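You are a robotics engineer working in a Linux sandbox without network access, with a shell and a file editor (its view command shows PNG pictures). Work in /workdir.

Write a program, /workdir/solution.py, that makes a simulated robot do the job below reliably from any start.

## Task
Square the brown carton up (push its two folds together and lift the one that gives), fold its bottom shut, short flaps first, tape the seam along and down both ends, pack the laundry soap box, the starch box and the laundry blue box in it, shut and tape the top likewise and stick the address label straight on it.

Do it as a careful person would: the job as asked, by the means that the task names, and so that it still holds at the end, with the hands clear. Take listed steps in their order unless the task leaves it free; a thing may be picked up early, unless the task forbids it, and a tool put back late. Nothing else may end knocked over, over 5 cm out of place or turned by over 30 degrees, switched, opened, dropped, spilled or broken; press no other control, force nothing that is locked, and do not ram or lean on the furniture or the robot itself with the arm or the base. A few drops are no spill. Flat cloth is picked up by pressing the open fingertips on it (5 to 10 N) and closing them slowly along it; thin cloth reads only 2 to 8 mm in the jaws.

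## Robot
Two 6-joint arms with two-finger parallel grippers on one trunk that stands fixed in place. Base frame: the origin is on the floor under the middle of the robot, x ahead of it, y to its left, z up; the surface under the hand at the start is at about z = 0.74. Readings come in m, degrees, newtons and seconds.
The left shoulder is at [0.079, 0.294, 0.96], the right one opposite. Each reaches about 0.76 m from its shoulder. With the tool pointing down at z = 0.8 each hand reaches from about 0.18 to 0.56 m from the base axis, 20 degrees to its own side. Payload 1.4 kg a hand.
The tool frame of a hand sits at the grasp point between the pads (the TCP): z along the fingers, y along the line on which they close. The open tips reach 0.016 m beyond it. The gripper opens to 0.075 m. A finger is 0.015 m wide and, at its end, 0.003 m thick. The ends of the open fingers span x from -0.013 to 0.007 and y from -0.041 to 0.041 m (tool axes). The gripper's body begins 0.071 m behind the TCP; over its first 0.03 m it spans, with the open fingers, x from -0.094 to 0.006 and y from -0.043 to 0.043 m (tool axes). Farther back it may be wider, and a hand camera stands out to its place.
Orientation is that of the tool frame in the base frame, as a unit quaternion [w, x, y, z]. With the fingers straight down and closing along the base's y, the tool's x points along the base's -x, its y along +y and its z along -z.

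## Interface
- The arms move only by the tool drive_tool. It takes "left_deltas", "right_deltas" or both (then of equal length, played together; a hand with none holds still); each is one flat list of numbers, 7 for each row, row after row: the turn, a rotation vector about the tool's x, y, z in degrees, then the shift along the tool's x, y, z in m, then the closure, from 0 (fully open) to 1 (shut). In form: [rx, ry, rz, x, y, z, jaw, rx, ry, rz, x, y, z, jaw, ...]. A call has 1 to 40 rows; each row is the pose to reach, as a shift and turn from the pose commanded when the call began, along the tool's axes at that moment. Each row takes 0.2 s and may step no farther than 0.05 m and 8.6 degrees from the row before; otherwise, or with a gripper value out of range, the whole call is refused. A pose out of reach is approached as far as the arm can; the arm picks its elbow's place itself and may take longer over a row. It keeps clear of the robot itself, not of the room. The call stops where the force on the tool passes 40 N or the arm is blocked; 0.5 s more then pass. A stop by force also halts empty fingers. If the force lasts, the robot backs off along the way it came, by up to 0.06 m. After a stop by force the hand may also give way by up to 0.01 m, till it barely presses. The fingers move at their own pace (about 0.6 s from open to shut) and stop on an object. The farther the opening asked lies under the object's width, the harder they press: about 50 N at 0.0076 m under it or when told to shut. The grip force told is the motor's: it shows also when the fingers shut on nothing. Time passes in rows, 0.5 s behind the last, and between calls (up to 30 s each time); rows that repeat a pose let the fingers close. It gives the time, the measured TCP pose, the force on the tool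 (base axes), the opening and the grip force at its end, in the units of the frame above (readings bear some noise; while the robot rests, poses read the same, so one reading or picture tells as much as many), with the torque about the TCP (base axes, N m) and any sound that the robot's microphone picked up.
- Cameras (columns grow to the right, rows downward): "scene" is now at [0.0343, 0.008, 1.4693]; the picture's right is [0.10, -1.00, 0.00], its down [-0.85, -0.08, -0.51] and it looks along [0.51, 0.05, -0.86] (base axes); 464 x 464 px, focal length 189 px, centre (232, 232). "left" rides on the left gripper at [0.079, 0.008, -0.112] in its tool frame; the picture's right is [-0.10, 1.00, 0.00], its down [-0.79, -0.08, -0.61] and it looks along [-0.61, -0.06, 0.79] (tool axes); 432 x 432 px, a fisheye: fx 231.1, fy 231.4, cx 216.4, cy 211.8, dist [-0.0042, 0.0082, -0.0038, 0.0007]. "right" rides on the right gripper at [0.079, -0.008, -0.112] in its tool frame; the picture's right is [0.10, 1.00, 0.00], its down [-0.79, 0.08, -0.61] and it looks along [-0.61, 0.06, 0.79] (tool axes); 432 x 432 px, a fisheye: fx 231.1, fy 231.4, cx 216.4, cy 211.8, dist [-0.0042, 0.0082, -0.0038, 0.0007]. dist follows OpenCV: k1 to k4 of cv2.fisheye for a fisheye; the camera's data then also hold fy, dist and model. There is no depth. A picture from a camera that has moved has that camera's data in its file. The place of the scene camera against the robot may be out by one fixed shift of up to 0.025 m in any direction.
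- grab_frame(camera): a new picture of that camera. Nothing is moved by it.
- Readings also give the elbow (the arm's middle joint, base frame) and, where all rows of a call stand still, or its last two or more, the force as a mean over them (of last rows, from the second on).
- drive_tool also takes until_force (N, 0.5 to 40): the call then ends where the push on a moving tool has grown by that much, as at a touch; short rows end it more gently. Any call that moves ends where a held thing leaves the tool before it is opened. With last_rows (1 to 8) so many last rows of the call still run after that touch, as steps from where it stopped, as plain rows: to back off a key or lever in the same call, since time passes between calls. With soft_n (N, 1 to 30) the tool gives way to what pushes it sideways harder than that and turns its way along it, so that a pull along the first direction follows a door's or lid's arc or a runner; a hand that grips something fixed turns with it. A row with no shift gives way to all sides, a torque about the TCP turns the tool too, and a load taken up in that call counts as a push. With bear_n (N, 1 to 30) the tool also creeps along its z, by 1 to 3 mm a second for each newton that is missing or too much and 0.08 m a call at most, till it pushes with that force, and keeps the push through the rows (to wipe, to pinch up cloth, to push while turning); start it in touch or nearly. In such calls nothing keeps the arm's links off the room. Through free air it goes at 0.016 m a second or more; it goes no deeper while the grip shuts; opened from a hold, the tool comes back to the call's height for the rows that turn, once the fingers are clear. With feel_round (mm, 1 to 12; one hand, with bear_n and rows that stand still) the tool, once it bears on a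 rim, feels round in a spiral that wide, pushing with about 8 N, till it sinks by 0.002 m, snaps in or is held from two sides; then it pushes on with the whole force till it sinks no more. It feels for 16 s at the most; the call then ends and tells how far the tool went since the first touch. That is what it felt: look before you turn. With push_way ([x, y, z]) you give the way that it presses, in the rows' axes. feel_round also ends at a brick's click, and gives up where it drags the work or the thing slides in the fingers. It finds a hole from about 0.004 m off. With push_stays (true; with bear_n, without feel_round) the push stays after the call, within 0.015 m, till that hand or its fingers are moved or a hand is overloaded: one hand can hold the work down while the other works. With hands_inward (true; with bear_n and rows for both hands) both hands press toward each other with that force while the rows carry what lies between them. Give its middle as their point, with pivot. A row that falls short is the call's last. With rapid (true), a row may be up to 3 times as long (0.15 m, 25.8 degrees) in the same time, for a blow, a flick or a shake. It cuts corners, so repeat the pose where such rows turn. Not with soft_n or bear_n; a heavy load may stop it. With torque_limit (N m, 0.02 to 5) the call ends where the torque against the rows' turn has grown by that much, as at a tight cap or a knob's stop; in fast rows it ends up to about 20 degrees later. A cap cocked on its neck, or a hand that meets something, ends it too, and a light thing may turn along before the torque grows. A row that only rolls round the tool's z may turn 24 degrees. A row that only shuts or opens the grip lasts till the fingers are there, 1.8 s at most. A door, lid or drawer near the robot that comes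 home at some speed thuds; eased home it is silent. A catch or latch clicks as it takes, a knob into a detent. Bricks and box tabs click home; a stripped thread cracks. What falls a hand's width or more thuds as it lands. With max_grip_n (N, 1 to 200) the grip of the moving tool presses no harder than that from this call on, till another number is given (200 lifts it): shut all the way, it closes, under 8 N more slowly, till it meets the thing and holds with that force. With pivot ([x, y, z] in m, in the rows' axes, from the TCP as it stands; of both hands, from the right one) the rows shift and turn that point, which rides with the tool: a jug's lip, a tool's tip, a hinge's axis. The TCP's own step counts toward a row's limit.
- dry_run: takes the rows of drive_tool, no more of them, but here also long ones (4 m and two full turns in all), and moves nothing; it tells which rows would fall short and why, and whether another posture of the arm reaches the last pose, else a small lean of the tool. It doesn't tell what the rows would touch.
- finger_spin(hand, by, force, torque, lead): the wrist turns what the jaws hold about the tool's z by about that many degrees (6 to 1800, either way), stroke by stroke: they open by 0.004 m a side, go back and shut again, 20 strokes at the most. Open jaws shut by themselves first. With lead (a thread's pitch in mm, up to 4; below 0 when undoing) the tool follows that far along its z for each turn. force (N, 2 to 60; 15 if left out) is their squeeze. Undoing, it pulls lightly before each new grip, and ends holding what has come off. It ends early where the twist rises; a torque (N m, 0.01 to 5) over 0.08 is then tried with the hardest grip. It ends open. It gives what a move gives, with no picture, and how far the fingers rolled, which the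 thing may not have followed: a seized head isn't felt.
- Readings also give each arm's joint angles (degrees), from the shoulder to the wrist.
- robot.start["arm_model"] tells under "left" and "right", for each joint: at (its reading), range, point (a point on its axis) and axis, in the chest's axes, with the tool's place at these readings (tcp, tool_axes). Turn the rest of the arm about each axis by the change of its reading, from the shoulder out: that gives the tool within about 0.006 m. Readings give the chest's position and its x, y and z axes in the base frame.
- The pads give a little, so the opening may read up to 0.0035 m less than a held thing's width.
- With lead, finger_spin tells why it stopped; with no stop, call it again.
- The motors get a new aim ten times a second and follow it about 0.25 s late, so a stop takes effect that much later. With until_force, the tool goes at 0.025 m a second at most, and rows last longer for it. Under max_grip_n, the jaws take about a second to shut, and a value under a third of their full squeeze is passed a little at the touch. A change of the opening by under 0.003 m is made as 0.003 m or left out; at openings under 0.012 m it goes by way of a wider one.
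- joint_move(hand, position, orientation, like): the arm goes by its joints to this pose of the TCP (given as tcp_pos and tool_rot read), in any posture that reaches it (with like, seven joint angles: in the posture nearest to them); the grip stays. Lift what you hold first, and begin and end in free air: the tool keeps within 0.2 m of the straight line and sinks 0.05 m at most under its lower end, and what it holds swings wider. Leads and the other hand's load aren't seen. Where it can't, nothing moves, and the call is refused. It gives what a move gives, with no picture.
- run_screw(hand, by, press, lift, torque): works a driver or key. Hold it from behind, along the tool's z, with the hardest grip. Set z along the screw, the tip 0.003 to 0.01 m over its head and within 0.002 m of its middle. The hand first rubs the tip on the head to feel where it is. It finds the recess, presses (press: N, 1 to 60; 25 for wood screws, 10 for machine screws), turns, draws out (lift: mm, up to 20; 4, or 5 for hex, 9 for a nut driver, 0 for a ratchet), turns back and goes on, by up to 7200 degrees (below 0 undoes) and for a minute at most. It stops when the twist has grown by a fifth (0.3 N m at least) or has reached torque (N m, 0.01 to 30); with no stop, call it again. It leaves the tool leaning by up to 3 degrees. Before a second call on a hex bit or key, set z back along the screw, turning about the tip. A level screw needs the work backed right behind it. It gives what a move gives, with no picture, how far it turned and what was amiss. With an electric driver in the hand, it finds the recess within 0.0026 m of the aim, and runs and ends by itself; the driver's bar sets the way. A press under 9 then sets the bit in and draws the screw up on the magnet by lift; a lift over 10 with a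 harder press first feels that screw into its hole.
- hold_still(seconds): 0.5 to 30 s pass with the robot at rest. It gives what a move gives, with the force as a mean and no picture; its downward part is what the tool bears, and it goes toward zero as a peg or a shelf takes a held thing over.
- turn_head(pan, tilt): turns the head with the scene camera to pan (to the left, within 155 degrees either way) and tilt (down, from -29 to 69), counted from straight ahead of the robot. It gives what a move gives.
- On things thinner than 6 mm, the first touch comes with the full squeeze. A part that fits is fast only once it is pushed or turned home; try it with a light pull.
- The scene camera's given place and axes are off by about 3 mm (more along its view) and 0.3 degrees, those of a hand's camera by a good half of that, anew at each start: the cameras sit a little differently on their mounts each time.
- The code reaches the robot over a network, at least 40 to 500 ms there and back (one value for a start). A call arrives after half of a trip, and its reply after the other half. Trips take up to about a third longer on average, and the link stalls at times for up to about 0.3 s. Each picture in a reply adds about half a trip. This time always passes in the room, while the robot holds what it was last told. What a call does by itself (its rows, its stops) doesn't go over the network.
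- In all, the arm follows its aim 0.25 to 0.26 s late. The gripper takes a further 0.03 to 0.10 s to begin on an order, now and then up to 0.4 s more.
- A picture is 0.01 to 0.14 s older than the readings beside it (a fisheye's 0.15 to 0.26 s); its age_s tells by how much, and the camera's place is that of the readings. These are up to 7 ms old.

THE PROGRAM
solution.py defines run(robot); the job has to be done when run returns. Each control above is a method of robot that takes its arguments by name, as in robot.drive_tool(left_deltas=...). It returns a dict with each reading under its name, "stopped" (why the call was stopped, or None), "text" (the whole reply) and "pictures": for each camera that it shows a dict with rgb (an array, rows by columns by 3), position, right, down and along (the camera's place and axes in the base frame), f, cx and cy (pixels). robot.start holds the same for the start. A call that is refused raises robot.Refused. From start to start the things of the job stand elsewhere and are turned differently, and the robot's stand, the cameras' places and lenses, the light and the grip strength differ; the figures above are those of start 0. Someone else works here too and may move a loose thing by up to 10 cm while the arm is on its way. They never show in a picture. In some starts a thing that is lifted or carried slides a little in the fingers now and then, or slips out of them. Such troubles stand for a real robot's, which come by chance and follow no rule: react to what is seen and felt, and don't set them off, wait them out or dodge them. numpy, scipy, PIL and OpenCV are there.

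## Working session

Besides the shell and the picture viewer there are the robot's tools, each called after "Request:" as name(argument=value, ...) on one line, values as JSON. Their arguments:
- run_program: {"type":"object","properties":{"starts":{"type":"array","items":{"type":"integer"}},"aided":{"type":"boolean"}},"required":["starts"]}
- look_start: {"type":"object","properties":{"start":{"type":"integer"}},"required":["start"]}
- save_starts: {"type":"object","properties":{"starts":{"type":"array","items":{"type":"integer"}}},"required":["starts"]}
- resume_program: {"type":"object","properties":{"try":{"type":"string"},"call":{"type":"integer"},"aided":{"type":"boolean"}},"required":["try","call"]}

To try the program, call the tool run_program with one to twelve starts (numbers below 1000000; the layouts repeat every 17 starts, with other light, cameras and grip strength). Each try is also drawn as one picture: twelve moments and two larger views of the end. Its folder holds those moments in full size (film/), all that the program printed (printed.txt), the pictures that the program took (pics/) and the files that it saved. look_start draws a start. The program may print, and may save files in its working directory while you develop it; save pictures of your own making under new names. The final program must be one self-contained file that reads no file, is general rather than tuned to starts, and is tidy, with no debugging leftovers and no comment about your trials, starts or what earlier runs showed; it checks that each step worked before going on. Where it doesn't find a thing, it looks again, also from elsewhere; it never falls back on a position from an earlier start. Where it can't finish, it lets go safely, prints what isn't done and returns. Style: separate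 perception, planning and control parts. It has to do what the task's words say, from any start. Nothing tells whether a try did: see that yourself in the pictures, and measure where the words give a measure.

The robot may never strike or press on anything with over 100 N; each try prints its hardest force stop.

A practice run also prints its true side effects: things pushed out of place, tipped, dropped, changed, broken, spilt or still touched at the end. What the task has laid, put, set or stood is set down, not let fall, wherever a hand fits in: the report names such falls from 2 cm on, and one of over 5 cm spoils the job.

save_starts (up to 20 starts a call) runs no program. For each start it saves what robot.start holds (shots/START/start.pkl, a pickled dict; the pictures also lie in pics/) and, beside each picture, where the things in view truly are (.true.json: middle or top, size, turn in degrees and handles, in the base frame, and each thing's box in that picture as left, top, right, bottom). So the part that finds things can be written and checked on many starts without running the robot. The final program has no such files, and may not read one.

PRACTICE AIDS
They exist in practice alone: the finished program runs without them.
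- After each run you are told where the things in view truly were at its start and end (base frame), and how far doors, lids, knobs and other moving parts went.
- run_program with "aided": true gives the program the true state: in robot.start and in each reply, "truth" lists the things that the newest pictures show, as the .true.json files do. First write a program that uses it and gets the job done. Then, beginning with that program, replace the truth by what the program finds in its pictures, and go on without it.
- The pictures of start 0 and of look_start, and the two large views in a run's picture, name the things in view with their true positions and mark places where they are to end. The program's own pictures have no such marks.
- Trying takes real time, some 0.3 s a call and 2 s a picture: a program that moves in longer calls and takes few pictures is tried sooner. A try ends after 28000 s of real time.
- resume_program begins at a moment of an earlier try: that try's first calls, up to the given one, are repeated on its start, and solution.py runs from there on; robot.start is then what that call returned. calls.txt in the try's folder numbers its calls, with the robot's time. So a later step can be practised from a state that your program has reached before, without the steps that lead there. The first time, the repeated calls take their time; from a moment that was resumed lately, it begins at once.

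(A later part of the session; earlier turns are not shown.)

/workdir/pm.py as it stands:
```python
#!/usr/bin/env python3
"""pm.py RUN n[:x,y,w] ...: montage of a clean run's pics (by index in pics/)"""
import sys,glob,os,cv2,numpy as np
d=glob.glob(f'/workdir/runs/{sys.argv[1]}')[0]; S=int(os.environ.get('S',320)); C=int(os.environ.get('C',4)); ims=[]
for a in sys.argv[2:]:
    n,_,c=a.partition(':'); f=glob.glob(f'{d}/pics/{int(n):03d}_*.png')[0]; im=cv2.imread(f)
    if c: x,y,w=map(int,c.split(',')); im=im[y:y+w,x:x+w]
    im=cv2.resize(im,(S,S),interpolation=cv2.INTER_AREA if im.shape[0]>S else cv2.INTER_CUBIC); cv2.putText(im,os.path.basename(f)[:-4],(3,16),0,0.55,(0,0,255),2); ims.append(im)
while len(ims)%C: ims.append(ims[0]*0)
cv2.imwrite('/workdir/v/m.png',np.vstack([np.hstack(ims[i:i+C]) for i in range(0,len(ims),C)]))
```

```bash
cd /workdir; sed -n 244,275p runs/097_start37/calls.txt | tr '\n' ';'; S=330 ./pm.py 097_start37 291 293 298:90,130,250 303 307 309 314:90,130,250 316
```

```text
244 462.6 s drive_tool;245 463.7 s drive_tool;246 465.3 s drive_tool;247 465.5 s grab_frame;248 469.9 s drive_tool;249 477.1 s drive_tool;250 478.0 s joint_move;251 479.2 s drive_tool;252 479.4 s grab_frame;253 481.0 s drive_tool;254 481.2 s grab_frame;255 481.8 s grab_frame;256 483.9 s hold_still;257 491.1 s drive_tool;258 491.3 s grab_frame;259 492.7 s turn_head;260 492.9 s grab_frame;261 494.5 s turn_head;262 498.3 s drive_tool;263 498.5 s grab_frame;264 503.2 s drive_tool;265 537.1 s drive_tool;266 537.3 s grab_frame;267 538.9 s drive_tool;268 539.0 s grab_frame;269 540.4 s drive_tool;270 541.6 s drive_tool;271 543.3 s hold_still;272 547.5 s drive_tool;273 547.7 s grab_frame;274 553.9 s drive_tool;275 554.0 s grab_frame;
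```

View /workdir/v/m.png

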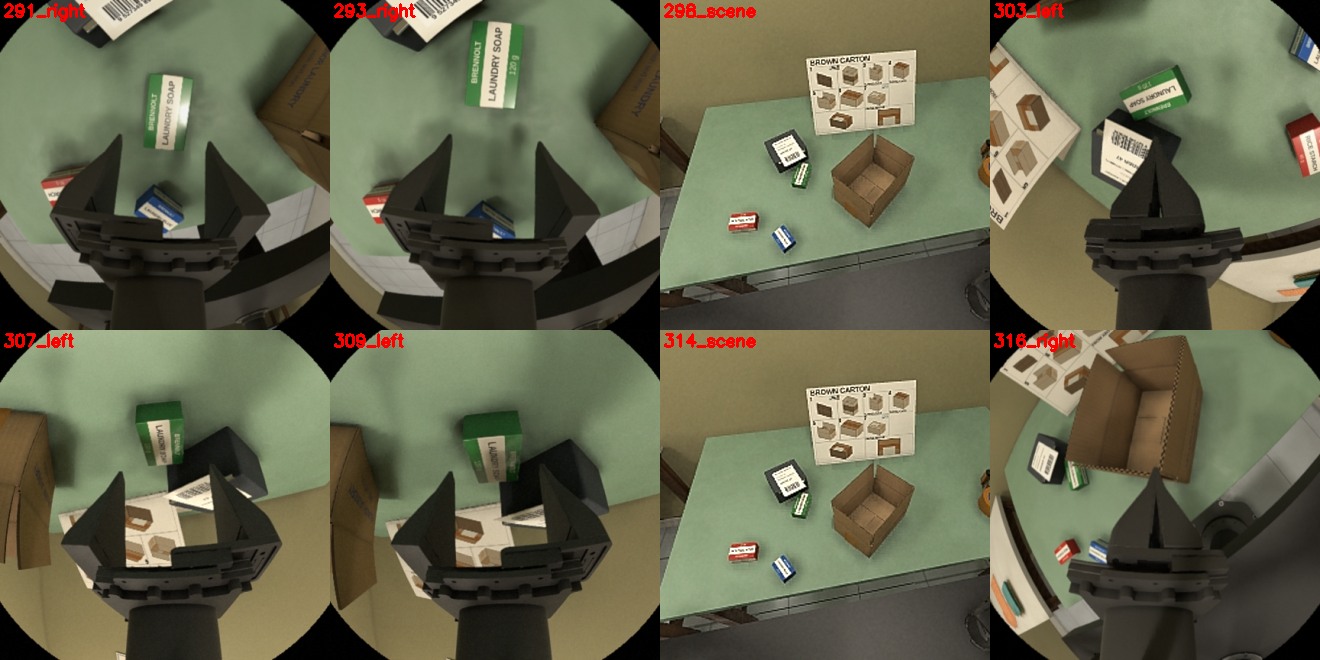

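```bash
cd /workdir; ls; wc -l lib/*; cat ed.py; cat mk.py; cat final.py
```

```text
__pycache__
a1.py
a2.py
a3.py
a4.py
a5.py
a6.py
armerr.pkl
dev.py
e_.py
ed.py
exp
fake.py
final.py
go.sh
lay.py
layouts.py
ld.py
lg.sh
lib
lib.py
lq.sh
mk.py
mk.sh
mont.py
off.py
off1.py
off2.py
off3.py
off4.py
off5.py
old
p1.py
p2.py
pics
pm.py
rs.sh
runs
sc.sh
shots
solution.py
sq.sh
src
start0
t1.py
t2.py
t3.py
t4.py
t5.py
t6.py
t7.py
v
why.py
   146 lib/10_geometry.py
   152 lib/20_arm.py
   256 lib/30_things.py
   357 lib/40_perception.py
   175 lib/45_scene.py
   154 lib/50_planning.py
   541 lib/52_moves.py
   118 lib/54_places.py
   171 lib/60_control.py
   750 lib/70_job.py
   105 lib/99_dev.py
  2925 total
def sub(f,a,b):
    import glob
    f=glob.glob('/workdir/lib/'+f+'*')[0]; s=open(f).read(); assert s.count(a)==1,(f,a,s.count(a)); open(f,'w').write(s.replace(a,b))
def between(f,a,b,new):
    import glob
    f=glob.glob('/workdir/lib/'+f+'*')[0]; s=open(f).read(); assert s.count(a)==1,(f,a,s.count(a)); i=s.index(a); j=s.index(b,i+1) if b else len(s); open(f,'w').write(s[:i]+new+s[j:])
#!/usr/bin/env python3
"""mk.py last retry [run:step ...]: dev build"""
import sys,glob,base64,os,py_compile
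os.chdir('/workdir'); saved=[]
for a in sys.argv[3:]:
    r,k=a.split(':'); d=glob.glob(f'runs/{r}*')[0]
    _,n,t=[l.split() for l in open(d+'/s/index') if l.split()[0]==k][0]; saved.append((float(t),base64.b64encode(open(f'{d}/s/{k}','rb').read()).decode())); print(d,'call',n)
s=''.join(open(f).read() for f in sorted(glob.glob('lib/[0-8]*.py')))+f'\nFINE,LAST,RETRY,SAVED=[{os.environ.get("FINE","")}],{sys.argv[1]},{sys.argv[2]},{saved!r}\n'+open('lib/99_dev.py').read()+(open(os.environ['EXP']).read() if 'EXP' in os.environ else '')
open('solution.py','w').write(s); py_compile.compile('solution.py',doraise=True)
#!/usr/bin/env python3
"""final.py: clean build"""
import glob,os,py_compile
os.chdir('/workdir')
s=''.join(open(f).read() for f in sorted(glob.glob('lib/[0-8]*.py')))
s=''.join(l for l in s.splitlines(True) if '# DEV' not in l)
assert 'SPY' not in s
open('solution.py','w').write(s); py_compile.compile('solution.py',doraise=True); print(len(s.splitlines()),'lines')
```

```bash
cd /workdir; cat lib/70_job.py
```

```text
# ============================================================================
# The job
# ============================================================================

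HEAD_POSES = ((-10, 50), (-40, 52), (25, 52), (-10, 66))
SQUARE_ENOUGH = 70   # from here on the folded flaps pull it square
FOLD_FORCE = ((2.5, 7), (3.5, 11), (5, 15), (7, 18), (10, 18), (15, 16), (21, 12.5), (30, 9), (45, 8.5))   # the carton's angle and the push
BOX_GRIP, LOOSENING = 25, (36, 27, 20, 14, 10)
TRIES = 5

# The way of the gun's roller in the seam's frame: x, z, the gun's lean, and the push along x and z
TAPE_ON = ((0.135, -0.04, 12, 0, 0), (0.128, -0.04, 11, 0, 0), (0.116, -0.04, 10, -4, 0), (0.116, -0.04, 10, -7, 0), (0.116, -0.026, 10, -7, 0),
           (0.116, -0.012, 10, -6, 0), (0.116, 0, 10, -3, 0), (0.114, 0.018, 11, -1, 0), (0.102, 0.018, 12, 0, 0), (0.09, 0.016, 13, 0, 0),
           (0.085, 0.012, 13, 0, -5), (0.07, 0.012, 15, 0, -8), (0.05, 0.012, 17, 0, -10), (0.025, 0.012, 19, 0, -10))
TAPE_ALONG = ((0, 0.012, 25, 0, -10), (-0.025, 0.012, 30, 0, -10), (-0.048, 0.012, 35, 0, -10), (-0.066, 0.012, 40, 0, -9), (-0.08, 0.012, 44, 0, -7),
              (-0.09, 0.012, 47, 0, -5), (-0.098, 0.012, 50, 0, -3), (-0.106, 0.013, 53, 0, -1), (-0.114, 0.013, 54, 0, -1),
              (-0.123, 0.013, 54, 0, -1), (-0.132, 0.013, 54, 0, -1))
TAPE_DOWN = ((-0.119, 0.008, 56, 0, 0), (-0.121, 0, 57, 0, 0), (-0.119, -0.008, 57, 1, 0), (-0.116, -0.01, 57, 4, 0), (-0.116, -0.025, 56, 5, 0),
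             (-0.116, -0.04, 55, 5, 0), (-0.116, -0.055, 53, 5, 0))
TAPE_CUT = ((-0.116, -0.06, 48, 5, 0), (-0.117, -0.06, 42, 5, 0), (-0.12, -0.06, 36, 6, 0), (-0.123, -0.06, 30, 6, 0), (-0.126, -0.063, 24, 6, 0),
            (-0.128, -0.068, 18, 6, 0))
OVER_EDGE = -0.111   # from here on the roller can go down the near end


class Job:
    def __init__(self, robot):
        self.scene = Scene(robot.start)
        self.hands = Hands(robot, self.scene)
        self.gun_rest = self.work_pose = self.labelling = None

    # ---- Looking ----

    def park(self, *arms):
        for arm in sorted(arms, key=lambda arm: -arm.side * arm.pose.p[1]):
            pose = Pose((0.12, 0.52 * arm.side, 1.0), pointing(60 * arm.side, 0))
            if arm.pose.gap(pose)[0] > 0.04:
                self.hands.travel(arm, pose)

    def close_view(self, arms, target, azimuth, elevation, distance):
        """A view of a point through the camera of one of the arms, and that arm."""
        choice = plan_view(self.scene, arms, target, azimuth, elevation, distance)
        self.park(*(other for other in self.scene.arms if other is not choice.arm))
        self.hands.travel(choice.arm, choice.plan, 0)
        return self.hands.picture(choice.arm), choice.arm

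    def look_inside(self):
        scene = self.scene
        scene.note_contents(*self.close_view(scene.arms, scene.carton.pose.p, yaw_of(seam_of(scene.carton, TOP).x) + 180, 82, 0.3))

    def survey(self, wanted, fallen=False, spared=()):
        """Finds things afresh with the arms out of the way; for those that are not seen the head turns and the hands go to look.

        Things that can be `spared` for now may stay out of sight.
        """
        scene, hands = self.scene, self.hands
        self.park(*scene.arms)
        for pan, tilt in HEAD_POSES:
            hands.call("turn_head", pan=pan, tilt=tilt)
            wanted = scene.discover(hands.picture(), None, wanted, fallen)
            if not wanted:
                break
        hands.call("turn_head", pan=HEAD_POSES[0][0], tilt=HEAD_POSES[0][1])
        wanted = [thing for thing in wanted if thing not in (scene.leaflet, *spared)]
        if wanted and scene.carton.found and scene.carton.upper_end() == TOP:
            self.look_inside()
            wanted = [thing for thing in wanted if thing not in scene.boxes or not thing.packed]
        for y in (0.1, -0.2, 0.4, -0.5):
            if wanted:
                wanted = scene.discover(*self.close_view(scene.arms, vec(0.45, y, TABLE_Z), 180, 75, 0.42), wanted, fallen)
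        if wanted:
            raise Failed("can't find the " + " and the ".join(thing.name for thing in wanted), wanted[0])

    def sight(self, thing, arm=None, doubt=0.005, least=0.45):
        """Looks at a thing through an arm's camera or the scene camera, and makes sure that it is where it should be."""
        for scale in (1, 2.5):
            self.scene.belief.loosen(thing, scale * (0.7 * GRIPPED if thing.holder else RESTING * doubt))
            count, share = self.hands.look(arm)[thing]
            if count >= 10 and share >= least:
                return
        raise Failed(f"the {thing.name} is not where it should be", thing)

    # ---- Mishaps ----

    def get_clear(self, arm, leaving):
        """Draws a hand back and up till `leaving` finds a way."""
        for away in (arm.pose.backed(0.04), arm.pose.backed(0.04).shifted(0.06 * Z), arm.pose.backed(0.04).shifted(0.12 * Z)):
            try:
                return leaving()
            except Failed as failure:
                if failure.thing:
                    raise
                self.hands.move(arm, away, until_force=20)
        return leaving()

    def let_go(self, arm):
        """Puts down what a hand still holds, and takes the hand away."""
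        scene, hands = self.scene, self.hands
        for thing in scene.held_by(arm):
            if arm.opening > 0.012:
                self.get_clear(arm, partial(hands.travel, arm, thing.rest.shifted(0.06 * Z) * thing.local.inv()))
                self.lower(thing, thing.rest, 0.02)
            else:
                scene.put(thing, thing.rest, 0.01)
                thing.found = False
        if hands.jaw[arm] < arm.opening - 0.001:
            hands.grip(arm, arm.opening + 0.015)
            hands.move(arm, arm.pose.backed(0.055), until_force=20)
        if scene.carton.found and Room(scene.carton.hull()).gap(arm.body()[:TIPS]) < 0.02:
            with suppress(Failed):
                hands.move(arm, arm.pose.shifted(0.07 * Z), until_force=20)
        self.get_clear(arm, partial(self.park, arm))

    def recover(self, doubted):
        """Frees the hands and makes out how things now lie, above all the one in doubt."""
        scene = self.scene
        self.hands.wait(1)
        for arm in scene.arms:
            if np.abs(self.hands.give[arm]).max() > 6:
                self.hands.relax(arm)
        for arm in sorted(scene.arms, key=lambda arm: len(scene.held_by(arm))):
            self.let_go(arm)
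        for thing in scene.things():
            scene.belief.loosen(thing, RESTING * 0.003)
        seen = self.hands.look()
        loose = [thing for thing in scene.marks if thing is not scene.leaflet and not (thing in scene.boxes and thing.packed)]
        scene.guesses = {thing: [] for thing in loose if thing is doubted}
        strays = [thing for thing in loose if not thing.found or (seen[thing][1] < 0.5 and (seen[thing][0] > 15 or thing is doubted))]
        spared = [box for box in scene.boxes if box is not doubted] + [scene.gun] * (len(scene.carton.taped) == 2)
        if strays:
            self.survey(strays, fallen=True, spared=spared)
        for thing in [thing for thing in scene.guesses if thing.found]:
            count, share = scene.reconsider(*self.close_view(scene.arms, thing.pose.p, 180, 60, 0.34 if thing is scene.carton else 0.24), thing)
            thing.found = count >= 10 and share >= 0.4
            if not (thing.found or thing in spared):
                raise Failed(f"can't make out how the {thing.name} lies", thing)
        if scene.gun.found and scene.gun.way != scene.gun.UPRIGHT:
            (self.turn_gun_over if scene.gun.way == scene.gun.OVERTURNED else self.tip_gun_over)()
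        self.park(*scene.arms)

    def attempt(self, step):
        mishap = None
        for arm in self.scene.arms:
            arm.barred.clear()
        for _ in range(TRIES):
            try:
                if mishap:
                    self.recover(mishap.thing or self.scene.carton)
                return step()
            except Failed as failure:
                print(f"Mishap: {failure}")
                SPY.say('MISHAP', failure)  # DEV
                mishap = failure
        raise mishap

    # ---- Taking and putting ----

    def take(self, arm, thing, grip, width, force):
        hands = self.hands
        hands.travel(arm, (thing.pose * grip).backed(0.07), min(width + 0.03, FULL_OPENING))
        self.sight(thing, arm, 0.012)
        hands.move(arm, (thing.pose * grip).backed(0.035), speed=0.12)
        self.sight(thing, arm)
        hands.settle({arm: (thing.pose * grip).backed(0.03)}, 0.003)
        hands.move(arm, thing.pose * grip)
        hands.settle({arm: thing.pose * grip}, 0.003)
        hands.grip(arm, 0, force)
        if abs(arm.opening - width) > 0.005:
            raise Failed(f"the hand has not got hold of the {thing.name}", thing)
        self.scene.hold(thing, arm)
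        hands.move(arm, arm.pose.shifted(0.06 * Z))
        self.sight(thing, arm)

    def lower(self, thing, pose, clearance):
        """Sets a held thing down at `pose` from above, and lets go of it."""
        arm, hands = thing.holder, self.hands
        grip = thing.local.inv()
        hands.move(arm, pose.shifted(0.012 * Z) * grip)
        hands.settle({arm: pose.shifted(0.012 * Z) * grip}, 0.003)
        hands.touch(arm, pose.shifted(-0.008 * Z) * grip)
        self.scene.put(thing, pose, 0.005)
        hands.grip(arm, arm.opening + clearance)
        hands.move(arm, (pose * grip).backed(0.07), speed=0.12)

    def set_down(self, thing, pose):
        arm = thing.holder
        self.hands.travel(arm, pose.shifted(0.05 * Z) * thing.local.inv())
        self.sight(thing, arm)
        self.lower(thing, pose, 0.025)
        self.sight(thing, arm)

    def feel_table(self, poses, level):
        """Sets shut fingertips on the table below {arm: pose}; returns how far over `level` each seems to stand there."""
        def height(pose):
            return pose(TIP_CORNERS)[:, 2].min() - level

        poses = {arm: pose.shifted(-height(pose) * Z) for arm, pose in poses.items()}
        self.hands.settle({arm: pose.shifted(0.005 * Z) for arm, pose in poses.items()}, 0.002)
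        for arm, pose in poses.items():
            self.hands.touch(arm, pose.shifted(-0.007 * Z))
        heights = {arm: np.clip(height(arm.pose), -0.004, 0.004) for arm in poses}
        self.hands.follow({arm: [pose.shifted((heights[arm] + 0.006) * Z)] for arm, pose in poses.items()})
        return heights

    def pinch_flap(self, arm):
        if self.hands.jaw[arm] > 0:
            self.hands.grip(arm, 0)
        if not 0.0012 < arm.opening < 0.008:
            raise Failed("the hand has not got hold of the flap")

    def take_flap(self, arm, pinching):
        """Pinches a flap of the standing carton in the pose that `pinching` gives from what is then known."""
        hands = self.hands
        hands.travel(arm, pinching().backed(0.05), 0.04)
        self.sight(self.scene.carton, arm, 0.01)
        hands.settle({arm: pinching().backed(0.035)}, 0.003)
        hands.move(arm, pinching())
        hands.settle({arm: pinching()}, 0.002)
        self.pinch_flap(arm)

    def move_gun(self, goals):
        gun = self.scene.gun
        if not gun.found:
            raise Failed("the tape gun is out of sight", gun)
        choice = plan_gun_move(self.scene, goals)
        grip, goal = choice.plan
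        self.take(choice.arm, gun, grip, HANDLE.size[1], FULL_GRIP)
        self.set_down(gun, goal)

    def tip_gun_over(self):
        scene, hands, gun = self.scene, self.hands, self.scene.gun
        choice = plan_gun_tipping(scene)
        arm, (high, start, goal) = choice.arm, choice.plan
        self.park(*(other for other in scene.arms if other is not arm))
        hands.travel(arm, high, 0)
        hands.move(arm, start, goal, speed=0.04)
        hands.move(arm, goal.shifted(0.07 * Z))
        scene.lay(gun, gun.UPRIGHT, Pose((*gun.pose(-0.075 * Z)[:2], TABLE_Z + gun.height), rot(Z, yaw_of(gun.pose.x))))
        self.park(arm)
        self.sight(gun, None, 0.015)

    def turn_gun_over(self):
        scene, hands, gun, right = self.scene, self.hands, self.scene.gun, self.scene.right
        flip = plan_gun_flip(scene).plan
        if flip.start.gap(gun.pose)[0] > 0.001:
            self.move_gun([(0, flip.start)])
        self.take(right, gun, flip.grip, HANDLE.size[1], FULL_GRIP)
        hands.travel(right, flip.high)
        for force in (*LOOSENING, FULL_GRIP):
            hands.grip(right, 0, force)
        gun.put(right.pose * flip.new_grip.inv(), right)
        gun.way, gun.rest = gun.UPRIGHT, flip.goal
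        scene.belief.renew(gun, 2 * GRIPPED)
        self.sight(gun, right)
        self.set_down(gun, flip.goal)

    # ---- The steps ----

    def find_things(self):
        self.survey(list(self.scene.marks))

    def make_room(self):
        for box in self.scene.boxes:
            if norm(box.pose.p[:2] - WORK_PLACE) < ELBOW_ROOM:
                self.carry(box, plan_clearing(self.scene, box))
        self.ready_gun()

    def ready_gun(self):
        """The gun goes to a place beside the work, turned so that it can be taken the right way round for taping."""
        self.move_gun(gun_rests(self.scene))
        self.gun_rest = self.scene.gun.pose

    def drag_flat(self):
        scene, hands, carton = self.scene, self.hands, self.scene.carton
        choice = plan_dragging(scene)
        arm, (start, goal) = choice.arm, choice.plan
        self.park(*(other for other in scene.arms if other is not arm))
        hands.travel(arm, start.shifted(0.04 * Z), 0)
        hands.settle({arm: start.shifted(0.01 * Z)}, 0.003)
        drag = 2 * unit(goal.p - start.p + 1e-6 * X)
        hands.move(arm, *(Stop(pose, loads=[(pull - 6 * Z, pose(TIP))]) for pose, pull in ((start, 0), (start, drag), (goal, drag))), speed=0.04)
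        hands.move(arm, goal, goal.shifted(0.05 * Z))
        scene.put(carton, carton.pose.shifted(goal.p - start.p), 0.015)
        self.park(arm)
        self.sight(carton, None, 0.015)

    def square(self):
        scene, hands, carton = self.scene, self.hands, self.scene.carton
        left, right = scene.arms
        if carton.square > SQUARE_ENOUGH:
            return
        if carton.square < 10 and squaring_cost(scene) > 8:
            self.drag_flat()
        *choices, shift = plan_squaring(scene)
        at, ground = {choice.arm: choice.plan for choice in choices}, dict.fromkeys(scene.arms, 0.0)
        start = FLAT if carton.square < 10 else carton.square

        def stop(arm, angle, force, up=0.0, down=0.0):
            """The left finger stays low till the carton gives; the right one closes the gap to it."""
            low = at[left](angle, 0.002, ground[left] + np.interp(angle, (15, 28, 75, 90), (0.0005, 0.009, 0.009, 0.003)))
            high = at[right](angle, -0.006, ground[right] + up)
            way = unit(low[1] - high[1])
< truncated lines 304-459 >
...SHUT), last, 4)[1:], 4)
        for wall in SHORT_WALLS:
            scene.expect(carton.slot(end, wall), 88, 3)
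        hands.travel(right, pressing.plan(last, 0.035)[0], 0)
        self.sight(carton, right)
        hands.settle({right: pressing.plan(last, 0.015)[0]}, 0.003)
        hands.move(right, pressed(last), speed=0.05)
        hands.follow({left: [Stop(at(last), 0.012)], right: [pressed(last + 4)]}, speed=0.02)
        SPY.say('pressed at', np.round(1000 * (carton.pose * carton.hinge(end, first)).inv()(right.pose(TIP + 0.007 * X))), round(1000 * PRESS_ARM * sin(last + 4)))  # DEV
        if (carton.pose * carton.hinge(end, first)).inv()(right.pose(TIP))[1] < 0.022:
            raise Failed("the finger has slid off the first long flap")
        hands.move(left, at(last).backed(0.05))
        hands.move(right, pressed((last + 89) / 2), pressed(89), speed=0.05)
        scene.expect(carton.slot(end, first), 88, 3)
        at = second_pinch.plan
        self.take_flap(left, lambda: at(carton.angle(end, second)))
        start = carton.angle(end, second)
        self.bend_flap(at, end, second, [*np.linspace(start, second_pinch.values["last"], 6)[1:], 60, HALF_SHUT], 2)
        hands.move(right, *(pressing.plan(angle, up)[0] for angle, up in ((75, 0), (55, 0.003), (HALF_SHUT, 0.04))))
        way = [carton.pose.toward(self.work_pose, t) * carton.pose.inv() * at(HALF_SHUT) for t in (0.25, 0.5, 0.75, 1)]
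        hands.move(left, *way, spin=20)
        hands.grip(left, 0.02)
        hands.move(left, way[-1].backed(0.05), speed=0.12)
        scene.put(carton, self.work_pose, 0.006)
        for wall, angle in ((first, 51), (second, 34)):
            scene.expect(carton.slot(end, wall), angle, 7)
        self.sight(carton, left, least=0.6)
        if not within_span(carton, end):
            raise Failed("the long flaps have not stayed folded")

    def press_seam(self, end):
        scene, hands, carton = self.scene, self.hands, self.scene.carton
        left, at = scene.left, plan_pincer(scene, end).plan
        hands.travel(left, at(0, 0.042)[0], FULL_OPENING)
        self.sight(carton, left, 0.01)
        hands.settle({left: at(0, 0.028)[0]}, 0.002)
        hands.move(left, *(Stop(*at(progress)) for progress in np.linspace(0, 1, 7)), speed=0.04)
        if abs(seam_of(carton, end).inv()(left.pose(TIP))[1]) > 0.011:
            raise Failed("a finger has slid off a long flap")
        for wall in range(4):
            scene.expect(carton.slot(end, wall), 90, 2)
        scene.reshape(90, 1)
        self.sight(carton, None, 0.003, 0.35)

    def roll(self, end, way, fix, last_x=-math.inf):
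        """Takes the gun's roller along a way, at most till it has passed `last_x`; tells whether the tape has been cut.

        `fix` is the shift that keeps the roller on that way where it doesn't press.
        """
        scene, hands, gun = self.scene, self.hands, self.scene.gun
        for x, z, lean, *push in way:
            seam, force = seam_of(scene.carton, end), vec(push[0], 0, push[1])
            pose = gun_at(seam, x, z, lean).shifted(seam.R @ fix)
            with suppress(Failed):
                hands.move(scene.right, Stop(pose * gun.local.inv(), loads=[(seam.R @ force, pose(ROLLER))]), speed=0.04, spin=20)
            if scene.right.opening < 0.012:
                raise Failed("the tape gun has slipped out of the hand", gun)
            if "snap" in hands.heard:
                return True
            scene.belief.loosen(gun, 0.15 * GRIPPED)
            hands.look(scene.right)
            error = vec(x, 0, z) - seam_of(scene.carton, end).inv()(gun.pose(ROLLER))
            free = (np.abs(force) < 2.5) | (X * error * force > 0)
            fix[:] = np.clip(fix + 0.6 * error * free, -0.02, 0.02)
            SPY.roller((x, z, lean), scene, end, fix)  # DEV
            if x - error[0] < last_x:
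                break
        return False

    def hold_down(self, end):
        """The left hand goes from the seam to beside it."""
        hands, left = self.hands, self.scene.left
        hands.move(left, left.pose.shifted(0.03 * Z), left.pose.shifted(0.03 * Z).backed(0.04))
        anchor = plan_anchor(self.scene, end).plan
        hands.travel(left, anchor.shifted(0.03 * Z), 0)
        hands.move(left, anchor, Stop(anchor, loads=[(-14 * Z, anchor(TIP))]), speed=0.04)

    def lay_tape(self, end):
        scene, hands, carton, gun = self.scene, self.hands, self.scene.carton, self.scene.gun
        left, right = scene.arms
        if min(carton.angle(end, wall) for wall in LONG_WALLS) < 55:
            self.centre(end)
        if not within_span(carton, end):
            self.fold_long(end)
        if min(carton.angle(end, wall) for wall in LONG_WALLS) < 55 and plan_anchor(scene, end).cost > 22:
            self.centre(end, (0.015, 2))
        if right.margin(gun.pose * TAPING_GRIP, (gun.pose * TAPING_GRIP).backed(0.07)) < 2:
            self.ready_gun()
        self.take(right, gun, TAPING_GRIP, HANDLE.size[1], FULL_GRIP)
        self.press_seam(end)
        hands.travel(right, gun_at(seam_of(carton, end), *GUN_KEYS[0]).shifted(0.02 * seam_of(carton, end).x) * gun.local.inv())
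        self.sight(gun, right)
        fix = np.zeros(3)
        self.roll(end, TAPE_ON, fix)
        try:
            self.hold_down(end)
        except Failed:
            self.let_go(left)
        cut = self.roll(end, TAPE_ALONG, fix, OVER_EDGE)
        fix[::2] = -0.003, max(fix[2], 0.005)
        if not (cut or self.roll(end, TAPE_DOWN + TAPE_CUT, fix)):
            raise Failed("the tape has not been cut")
        carton.taped.add(end)
        away = gun.pose.shifted(-0.03 * seam_of(carton, end).x)
        hands.move(right, away * gun.local.inv())
        hands.move(left, left.pose.shifted(0.018 * Z))
        self.park(left)
        self.set_down(gun, self.gun_rest)

    def tape(self, end):
        scene, carton = self.scene, self.scene.carton
        if end not in carton.taped:
            self.lay_tape(end)
        for wall in LONG_WALLS:
            scene.expect(carton.slot(end, wall), 87, 10)
        self.sight(carton, None, 0.01)
        if min(carton.angle(end, wall) for wall in LONG_WALLS) < 75:
            carton.taped.remove(end)
            raise Failed("the tape doesn't hold the flaps")
        for wall in range(4):
            scene.expect(carton.slot(end, wall), 90, 0.3)
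        for arm in scene.arms:
            seam = seam_of(carton, end)
            view, _ = self.close_view([arm], seam(vec(-arm.side * LENGTH / 2, 0, -0.02)), yaw_of(-arm.side * seam.x), 35, 0.2)
            scene.absorb(view, arm)
            if taped_share(view, seam_of(carton, end), -arm.side) < 0.5:
                carton.taped.remove(end)
                raise Failed("the tape doesn't go down an end")
        self.park(*scene.arms)

    def lay_over(self):
        """Lays the carton with its taped bottom up on a side."""
        scene, hands, carton = self.scene, self.hands, self.scene.carton
        if carton.upper_end() != BOTTOM:
            return
        way, choices = plan_squeeze(scene)
        at = {choice.arm: choice.plan for choice in choices}
        for arm in scene.arms:
            hands.travel(arm, at[arm](0, 0.03), 0)
            self.sight(carton, arm, 0.008)
        way[0], last = carton.pose, len(way) - 1
        hands.settle({arm: at[arm](0, 0.012) for arm in at}, 0.002)

        def held(arm, index):
            tip = at[arm](index)(TIP)
            return Stop(at[arm](index), loads=[(9 * unit(at[arm](index, -0.01)(TIP) - tip) + 0.4 * Z, tip)])

        hands.follow({arm: [at[arm](0), held(arm, 0)] for arm in at}, speed=0.04)
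        hands.follow({arm: [held(arm, index) for index in range(1, last + 1)] for arm in at}, speed=0.06, spin=20)
        hands.follow({arm: [at[arm](last), at[arm](last, 0.03)] for arm in at}, speed=0.05)
        scene.put(carton, way[last], 0.012)
        self.park(*scene.arms)
        self.sight(carton)

    def carry(self, box, choice):
        self.park(*(other for other in self.scene.arms if other is not choice.arm))
        self.take(choice.arm, box, choice.plan.grip, choice.plan.width, BOX_GRIP)
        self.set_down(box, choice.plan.goal())

    def pack(self, box):
        scene, hands, carton = self.scene, self.hands, self.scene.carton
        if box.packed:
            return
        if not box.found:
            raise Failed(f"the {box.name} is out of sight", box)
        self.centre(TOP)
        for worst in (plan_packing(scene, box, None).cost + 10, 35):
            if plan_packing(scene, box, box.pose).cost > worst:
                self.carry(box, plan_handing_on(scene, box))
        arm, carry = scene.right, need(plan_packing(scene, box, box.pose), f"pack the {box.name}").plan

        def at(t):
            return carry.above().toward(carry.goal(), t) * grip

        self.park(scene.left)
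        self.take(arm, box, carry.grip, carry.width, BOX_GRIP)
        hands.travel(arm, carry.above() * box.local.inv())
        self.sight(carton, arm, 0.01)
        grip = box.local.inv()
        hands.move(arm, at(0.25), at(0.5), speed=0.1)
        self.sight(box, arm)
        grip = box.local.inv()
        hands.settle({arm: at(0.5)}, 0.002)
        hands.move(arm, at(0.75), at(1), speed=0.06)
        hands.grip(arm, arm.opening + 0.008)
        scene.put(box, Pose((*box.pose.p[:2], TABLE_Z + 2 * CARD + box.height), rot(Z, yaw_of(box.pose.x))), 0.005)
        hands.move(arm, *map(at, (0.75, 0.5, 0.25, 0)), speed=0.12)
        box.found = False
        scene.note_contents(hands.picture(arm), arm)
        if not box.packed:
            raise Failed(f"the {box.name} is not in the carton", box)

    def peel_label(self):
        scene, hands, feeder, left = self.scene, self.hands, self.scene.feeder, self.scene.left
        self.labelling = plan_label(scene).plan

        def taking(*shift):
            return feeder.pose * LABEL.pose * Pose(shift) * self.labelling.grip

        self.park(scene.right)
        hands.travel(left, taking(0, -0.04, 0), 0.026)
        self.sight(feeder, left, 0.012)
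        hands.settle({left: taking(0, -0.025, 0)}, 0.002)
        self.sight(feeder, left, 0.002)
        hands.move(left, taking(0, 0, 0), speed=0.04)
        hands.settle({left: taking(0, 0, 0)}, 0.0015)
        hands.grip(left, 0)
        hands.move(left, *(taking(0, y, z) for y, z in ((-0.005, 0.01), (-0.02, 0.03), (-0.05, 0.06), (-0.03, 0.14))), speed=0.03)
        view = hands.picture(left)
        scene.absorb(view, left)
        if white_patch(view, feeder.pose * LABEL.pose, LABEL.size)[0] > LABEL_AREA / 2:
            raise Failed("the label has stayed on the feeder", feeder)
        scene.empty_feeder()

    def label_place(self):
        return seam_of(self.scene.carton, TOP) * self.labelling.place

    def lay_label(self):
        """The label clings to the left hand, so the right one holds it down while that lets go."""
        scene, hands = self.scene, self.hands
        left, right = scene.arms

        def laying(*shift):
            return self.label_place() * Pose(shift, rot(Z, -self.labelling.twist)) * self.labelling.grip

        hands.travel(left, laying(0, 0.008, 0.08))
        self.sight(scene.carton, left, 0.008)
        hands.settle({left: laying(0, 0.008, 0.07)}, 0.0015)
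        hands.move(left, *(laying(0, y, z) for y, z in ((0.007, 0.045), (0.003, 0.025), (0, 0.01), (0, 0))), speed=0.03)
        press = plan_label_press(scene, self.label_place(), left.body()).plan
        hands.travel(right, press.shifted(0.03 * Z), 0)
        hands.move(right, press, Stop(press, loads=[(-7 * Z, press(TIP))]), speed=0.04)
        hands.move(left, Stop(laying(0, 0, 0.004), 0.014), speed=0.01)
        away = unit((laying(0, 0, 0)(TIP) - press(TIP)) * (1, 1, 0))
        hands.move(left, laying(0, 0, 0.004).shifted(0.03 * away), laying(0, 0, 0.05).shifted(0.05 * away), speed=0.04)
        hands.move(right, press.shifted(0.02 * Z))
        self.park(left)

    def press_label(self):
        scene, hands, right = self.scene, self.hands, self.scene.right
        press = plan_label_press(scene, self.label_place(), scene.left.body()).plan
        hands.travel(right, press.shifted(0.02 * Z), 0)
        dabs = []
        for x, y in ((0, 0), (-0.022, -0.04), (0.022, -0.04), (0.022, 0.04), (-0.022, 0.04)):
            dab = tip_on(self.label_place()(vec(x, y, 0)), press.R)
            dabs += [dab.shifted(0.02 * Z), Stop(dab, loads=[(-6 * Z, dab(TIP))]), dab.shifted(0.02 * Z)]
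        hands.move(right, *dabs)
        view, _ = self.close_view([right], self.label_place().p, 200, 80, 0.26)
        scene.absorb(view, right)
        area, skew = white_patch(view, seam_of(scene.carton, TOP), (LENGTH, WIDTH))
        print(f"The label covers {area / LABEL_AREA:.0%} of its size on the carton and is {abs(skew):.1f} degrees off straight.")
        if area < 0.8 * LABEL_AREA or abs(skew) > 8:
            raise Failed("the label doesn't lie flat and straight on the carton")

    def put_gun_back(self):
        if self.scene.gun.home:
            self.move_gun([(0, self.scene.gun.home)])
        self.park(*self.scene.arms)

    def steps(self):
        def shutting(end, name):
            return [*((f"fold a short flap of the {name}", partial(self.fold_short, end, wall)) for wall in SHORT_WALLS),
                    (f"fold the long flaps of the {name}", partial(self.fold_long, end)), (f"tape the {name}", partial(self.tape, end))]

        return [("find the things", self.find_things), ("make room for the work", self.make_room), ("square the carton up", self.square),
                ("stand the carton bottom up", partial(self.stand_up, BOTTOM)), *shutting(BOTTOM, "bottom"),
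                ("lay the carton over", self.lay_over), ("stand the carton top up", partial(self.stand_up, TOP)),
                *((f"pack the {box.name}", partial(self.pack, box)) for box in self.scene.boxes), *shutting(TOP, "top"),
                ("take the label", self.peel_label), ("stick the label on", self.lay_label), ("press the label down", self.press_label),
                ("put the tape gun back", self.put_gun_back)]

    def give_up(self):
        """Lets go of everything, puts the tape gun back if that can be done, and takes the hands away."""
        for action in (*(partial(self.let_go, arm) for arm in self.scene.arms), partial(self.attempt, self.put_gun_back)):
            try:
                action()
            except Exception as failure:
                print(f"While clearing up: {failure}")


def run(robot):
    job = Job(robot)
    steps = job.steps()
    for index, (name, step) in enumerate(steps):
        try:
            job.attempt(step)
        except Exception as failure:
            print(f"Could not {name}: {failure}.")
            job.give_up()
            print("Not done: " + "; ".join(name for name, _ in steps[index:]) + ".")
            return
    print("The carton is packed, taped and labelled.")
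```

```bash
cd /workdir; sed -n 300,462p lib/70_job.py
```

```text
            """The left finger stays low till the carton gives; the right one closes the gap to it."""
            low = at[left](angle, 0.002, ground[left] + np.interp(angle, (15, 28, 75, 90), (0.0005, 0.009, 0.009, 0.003)))
            high = at[right](angle, -0.006, ground[right] + up)
            way = unit(low[1] - high[1])
            if arm is left:
                return Stop(low[0], loads=[(-min(force, 18) * way * (1, 1, 0) - (force / 4 + down) * (angle < 12) * Z, low[1])])
            return Stop(high[0], loads=[(force * way - down * (angle > 90) * Z, high[1])])

        def push(*stages):
            """Returns how far apart the fingertips then are."""
            hands.follow({arm: [stop(arm, *stage) for stage in stages] for arm in scene.arms}, speed=0.06, spin=15)
            SPY.say('push', stages[-1], *(np.round(1000 * (arm.pose(TIP) - at[arm](stages[-1][0])[0](TIP)) @ carton.pose.R) for arm in scene.arms))  # DEV
            return norm(left.pose(TIP) - right.pose(TIP))

        def open_up(effort, up, down):
            """Pushes the folds of the flat carton together; tells whether it has given."""
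            hands.follow({arm: [at[arm](FLAT, 0.012, 0.012)[0]] for arm in scene.arms})
            for arm in scene.arms:
                self.sight(carton, arm, 0.003)
            ground.update(self.feel_table({arm: at[arm](FLAT, 0.012)[0] for arm in scene.arms}, carton.pose.p[2] - carton.height))
            hands.settle({left: at[left](FLAT, 0.004, ground[left] + 0.003)[0], right: at[right](FLAT, 0.006, ground[right] + up)[0]}, 0.0012)
            span = push((FLAT, 0, up, down), (FLAT, 4, up, down))
            stages = [(angle, effort * force, up, down) for angle, force in FOLD_FORCE]
            if span - push(*stages[:3]) < 0.015 and span - push(*stages[3:5]) < 0.03 and span - push(*stages[5:]) > 0.012:
                return True
            push((20, 5, up), (FLAT, 5, up + 0.004), (FLAT, 0, up + 0.004))
            hands.follow({arm: [at[arm](FLAT, 0.008, 0.012)[0]] for arm in scene.arms})
            return False

        def bend(angle, down):
            return stop(right, angle, max(0, 3 - abs(angle - 92) / 10), 0, down)

        for arm in scene.arms:
            hands.travel(arm, at[arm](start, 0.015, 0.045)[0], 0)
            self.sight(carton, arm, 0.012)
        if start > FLAT:
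            hands.settle({arm: at[arm](start, 0.015, 0.009 * (arm is left))[0] for arm in scene.arms}, 0.002)
            push((start, 0), (start, 5), *((angle, 1.1 * force) for angle, force in FOLD_FORCE if angle > start))
        elif not any(open_up(*tactic) for tactic in ((1.0, 0.002, 0), (1.15, 0.001, 2), (1.25, 0.004, 2))):
            raise Failed("the carton doesn't open")
        push(*((angle, force) for angle, force in ((45, 8.5), (60, 8.5), (75, 8), (85, 6), (90, 5)) if angle > start))
        hands.move(right, bend(92, 8), speed=0.05, spin=12)
        hands.move(left, at[left](90, 0.02, 0.01)[0], at[left](90, 0.04, 0.04)[0])
        bends = [bend(angle, np.interp(angle, (100, 140), (8, 4))) for angle in np.linspace(100, OVERBEND, 6)]
        returns = [bend(angle, 2) for angle in np.linspace(OVERBEND - 10, 95, 5)]
        returns += [at[right](88, -0.002)[0], at[right](80, 0.04, 0.03)[0]]
        scene.put(carton, carton.pose * Pose(shift + 0.005 * X), 0.008)
        scene.expect(SQUARE, 92, 4)
        self.park(left)
        hands.move(right, *bends, speed=0.07, spin=12)
        hands.move(right, *returns, speed=0.07, spin=12)
        scene.expect(SQUARE, 80, 7)
        self.sight(carton, None, 0.01)
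        if carton.square < SQUARE_ENOUGH:
            raise Failed("the carton is not square")

    def stand_up(self, end):
        """Stands the lying carton up at the place of work, with that end up."""
        scene, hands, carton = self.scene, self.hands, self.scene.carton
        if carton.upper_end() == end:
            return
        self.lay_over()
        if carton.upper_end():
            raise Failed("the carton stands on the wrong end")
        self.square()
        choice = plan_work_place(scene, end, plan_turn)
        arm, turn, wall = choice.arm, choice.plan, upper_wall(carton)
        self.park(*(other for other in scene.arms if other is not arm))
        hands.travel(arm, turn.entry(FLAP + 0.025)[0], FULL_OPENING)
        self.sight(carton, arm, 0.012)
        hands.settle({arm: turn.entry(FLAP + 0.02)[0]}, 0.003)
        hands.move(arm, turn.entry()[0])
        hands.move(arm, Stop(turn.entry()[1], 0.02), speed=0.04)
        self.pinch_flap(arm)
        self.work_pose = turn.goal
        hands.move(arm, *turn.poses[:-1], turn.poses[-1].shifted(0.012 * Z), speed=0.1)
        hands.touch(arm, turn.poses[-1].shifted(-0.005 * Z))
        scene.put(carton, turn.goal, 0.012)
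        scene.expect(carton.slot(end, wall), -5, 6)
        scene.expect(SQUARE, carton.square, 8 if end == BOTTOM else 0.5)
        hands.grip(arm, 0.03)
        hands.move(arm, turn.poses[-1].backed(0.03).shifted(0.045 * Z), speed=0.12)
        self.park(arm)
        self.sight(carton)

    def centre(self, end, leeway=(0.035, 12)):
        """Brings the carton back to the place of work if it has strayed or fallen from there."""
        scene, hands, carton = self.scene, self.hands, self.scene.carton
        self.stand_up(end)
        goal = self.work_pose = min((self.work_pose.turned(rot(Z, flip)) for flip in (0, 180)), key=lambda pose: pose.gap(carton.pose)[1])
        if np.all(np.less(goal.gap(carton.pose), leeway)):
            return
        choice = plan_sliding(scene, end, goal)
        arm, at = choice.arm, choice.plan
        self.park(*(other for other in scene.arms if other is not arm))
        self.take_flap(arm, lambda: at(0))
        way = [at(share) for share in np.linspace(0, 1, 6)]
        hands.move(arm, *(pose.shifted(0.004 * Z) for pose in way), way[-1], speed=0.06, spin=20)
        hands.grip(arm, 0.02)
        hands.move(arm, way[-1].backed(0.05), speed=0.12)
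        scene.put(carton, goal, 0.01)
        self.sight(carton, arm)

    def fold_short(self, end, wall):
        scene, hands, carton = self.scene, self.hands, self.scene.carton
        self.centre(end)
        choice = plan_stroke(scene, end, wall)
        arm, at = choice.arm, choice.plan
        self.park(*(other for other in scene.arms if other is not arm))
        angles = [angle for angle in STROKE[:None if end == BOTTOM else -2] if angle > carton.angle(end, wall) - 15]
        hands.travel(arm, at(angles[0])[0].shifted(0.025 * Z), 0)
        self.sight(carton, arm, 0.01)
        hands.settle({arm: at(angles[0])[0].shifted(0.015 * Z)}, 0.003)
        hands.move(arm, *(Stop(pose, loads=[load]) for pose, load in map(at, angles)), speed=0.06, spin=20)
        hands.move(arm, *(at(angle)[0].shifted(up * Z) for angle, up in ((90, 0.005), (60, 0.02), (50, 0.06))), speed=0.1)
        scene.expect(carton.slot(end, wall), 70, 10)
        scene.reshape(np.clip(carton.square, 87, 93), 3 if end == BOTTOM else 0.5)
        self.sight(carton, arm, 0.015)
        if carton.angle(end, wall) < 55:
            raise Failed("a short flap has not stayed folded")

    def bend_flap(self, at, end, wall, angles, down):
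        """The pinching hand folds a long flap, and presses down so that the carton doesn't tip."""
        carton, stops = self.scene.carton, []
        for angle in angles:
            flap = carton.pose * carton.flap(end, wall, angle)
            force = flap.y * crease_moment(wall, angle) / 0.056
            stops.append(Stop(at(angle), loads=[(force, flap(0.056 * Z)), (-force, flap.p), (-down * (0.1 + angle / 80) * Z, (flap.p + at(angle).p) / 2)]))
        self.hands.move(self.scene.left, *stops, spin=25)
        self.pinch_flap(self.scene.left)
        self.scene.expect(carton.slot(end, wall), angles[-1], 3)

    def fold_long(self, end):
        """The first long flap is folded over the held short ones and then held down while the second is folded."""
        scene, hands, carton = self.scene, self.hands, self.scene.carton
        left, right = scene.arms
        self.centre(end)
        first, second = long_walls(carton)
        first_pinch, second_pinch, holding, pressing = plan_long_flaps(scene, end)

        def pressed(angle):
            """The push leans toward the flap's normal, so that neither the finger nor the carton slides."""
            pose, point = pressing.plan(angle)
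            way = (carton.pose * carton.flap(end, first, 54 + 0.4 * angle)).y
            return Stop(pose, loads=[(1.13 * crease_moment(first, angle) / PRESS_ARM * way, point)])

        self.park(right)
        at = first_pinch.plan
        self.take_flap(left, lambda: at(carton.angle(end, first)))
        start = carton.angle(end, first)
        if max(start, carton.angle(end, second)) < 20:
            hands.travel(right, holding.plan(0.09), FULL_OPENING)
            self.sight(carton, right)
            hands.move(right, holding.plan(0.04))
            hands.settle({right: holding.plan(0.035)}, 0.002)
            hands.move(right, *(Stop(holding.plan(up), loads=[(-force * Z, holding.plan(up)(TIP))]) for up, force in ((0.015, 3), (0, 9))), speed=0.05)
            self.bend_flap(at, end, first, np.linspace(start, HALF_SHUT, 4)[1:], 4)
            hands.move(right, holding.plan(0.02), holding.plan(0.09))
        last = first_pinch.values["last"]
        self.bend_flap(at, end, first, np.linspace(max(start, HALF_SHUT), last, 4)[1:], 4)
        for wall in SHORT_WALLS:
            scene.expect(carton.slot(end, wall), 88, 3)
        hands.travel(right, pressing.plan(last, 0.035)[0], 0)
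```

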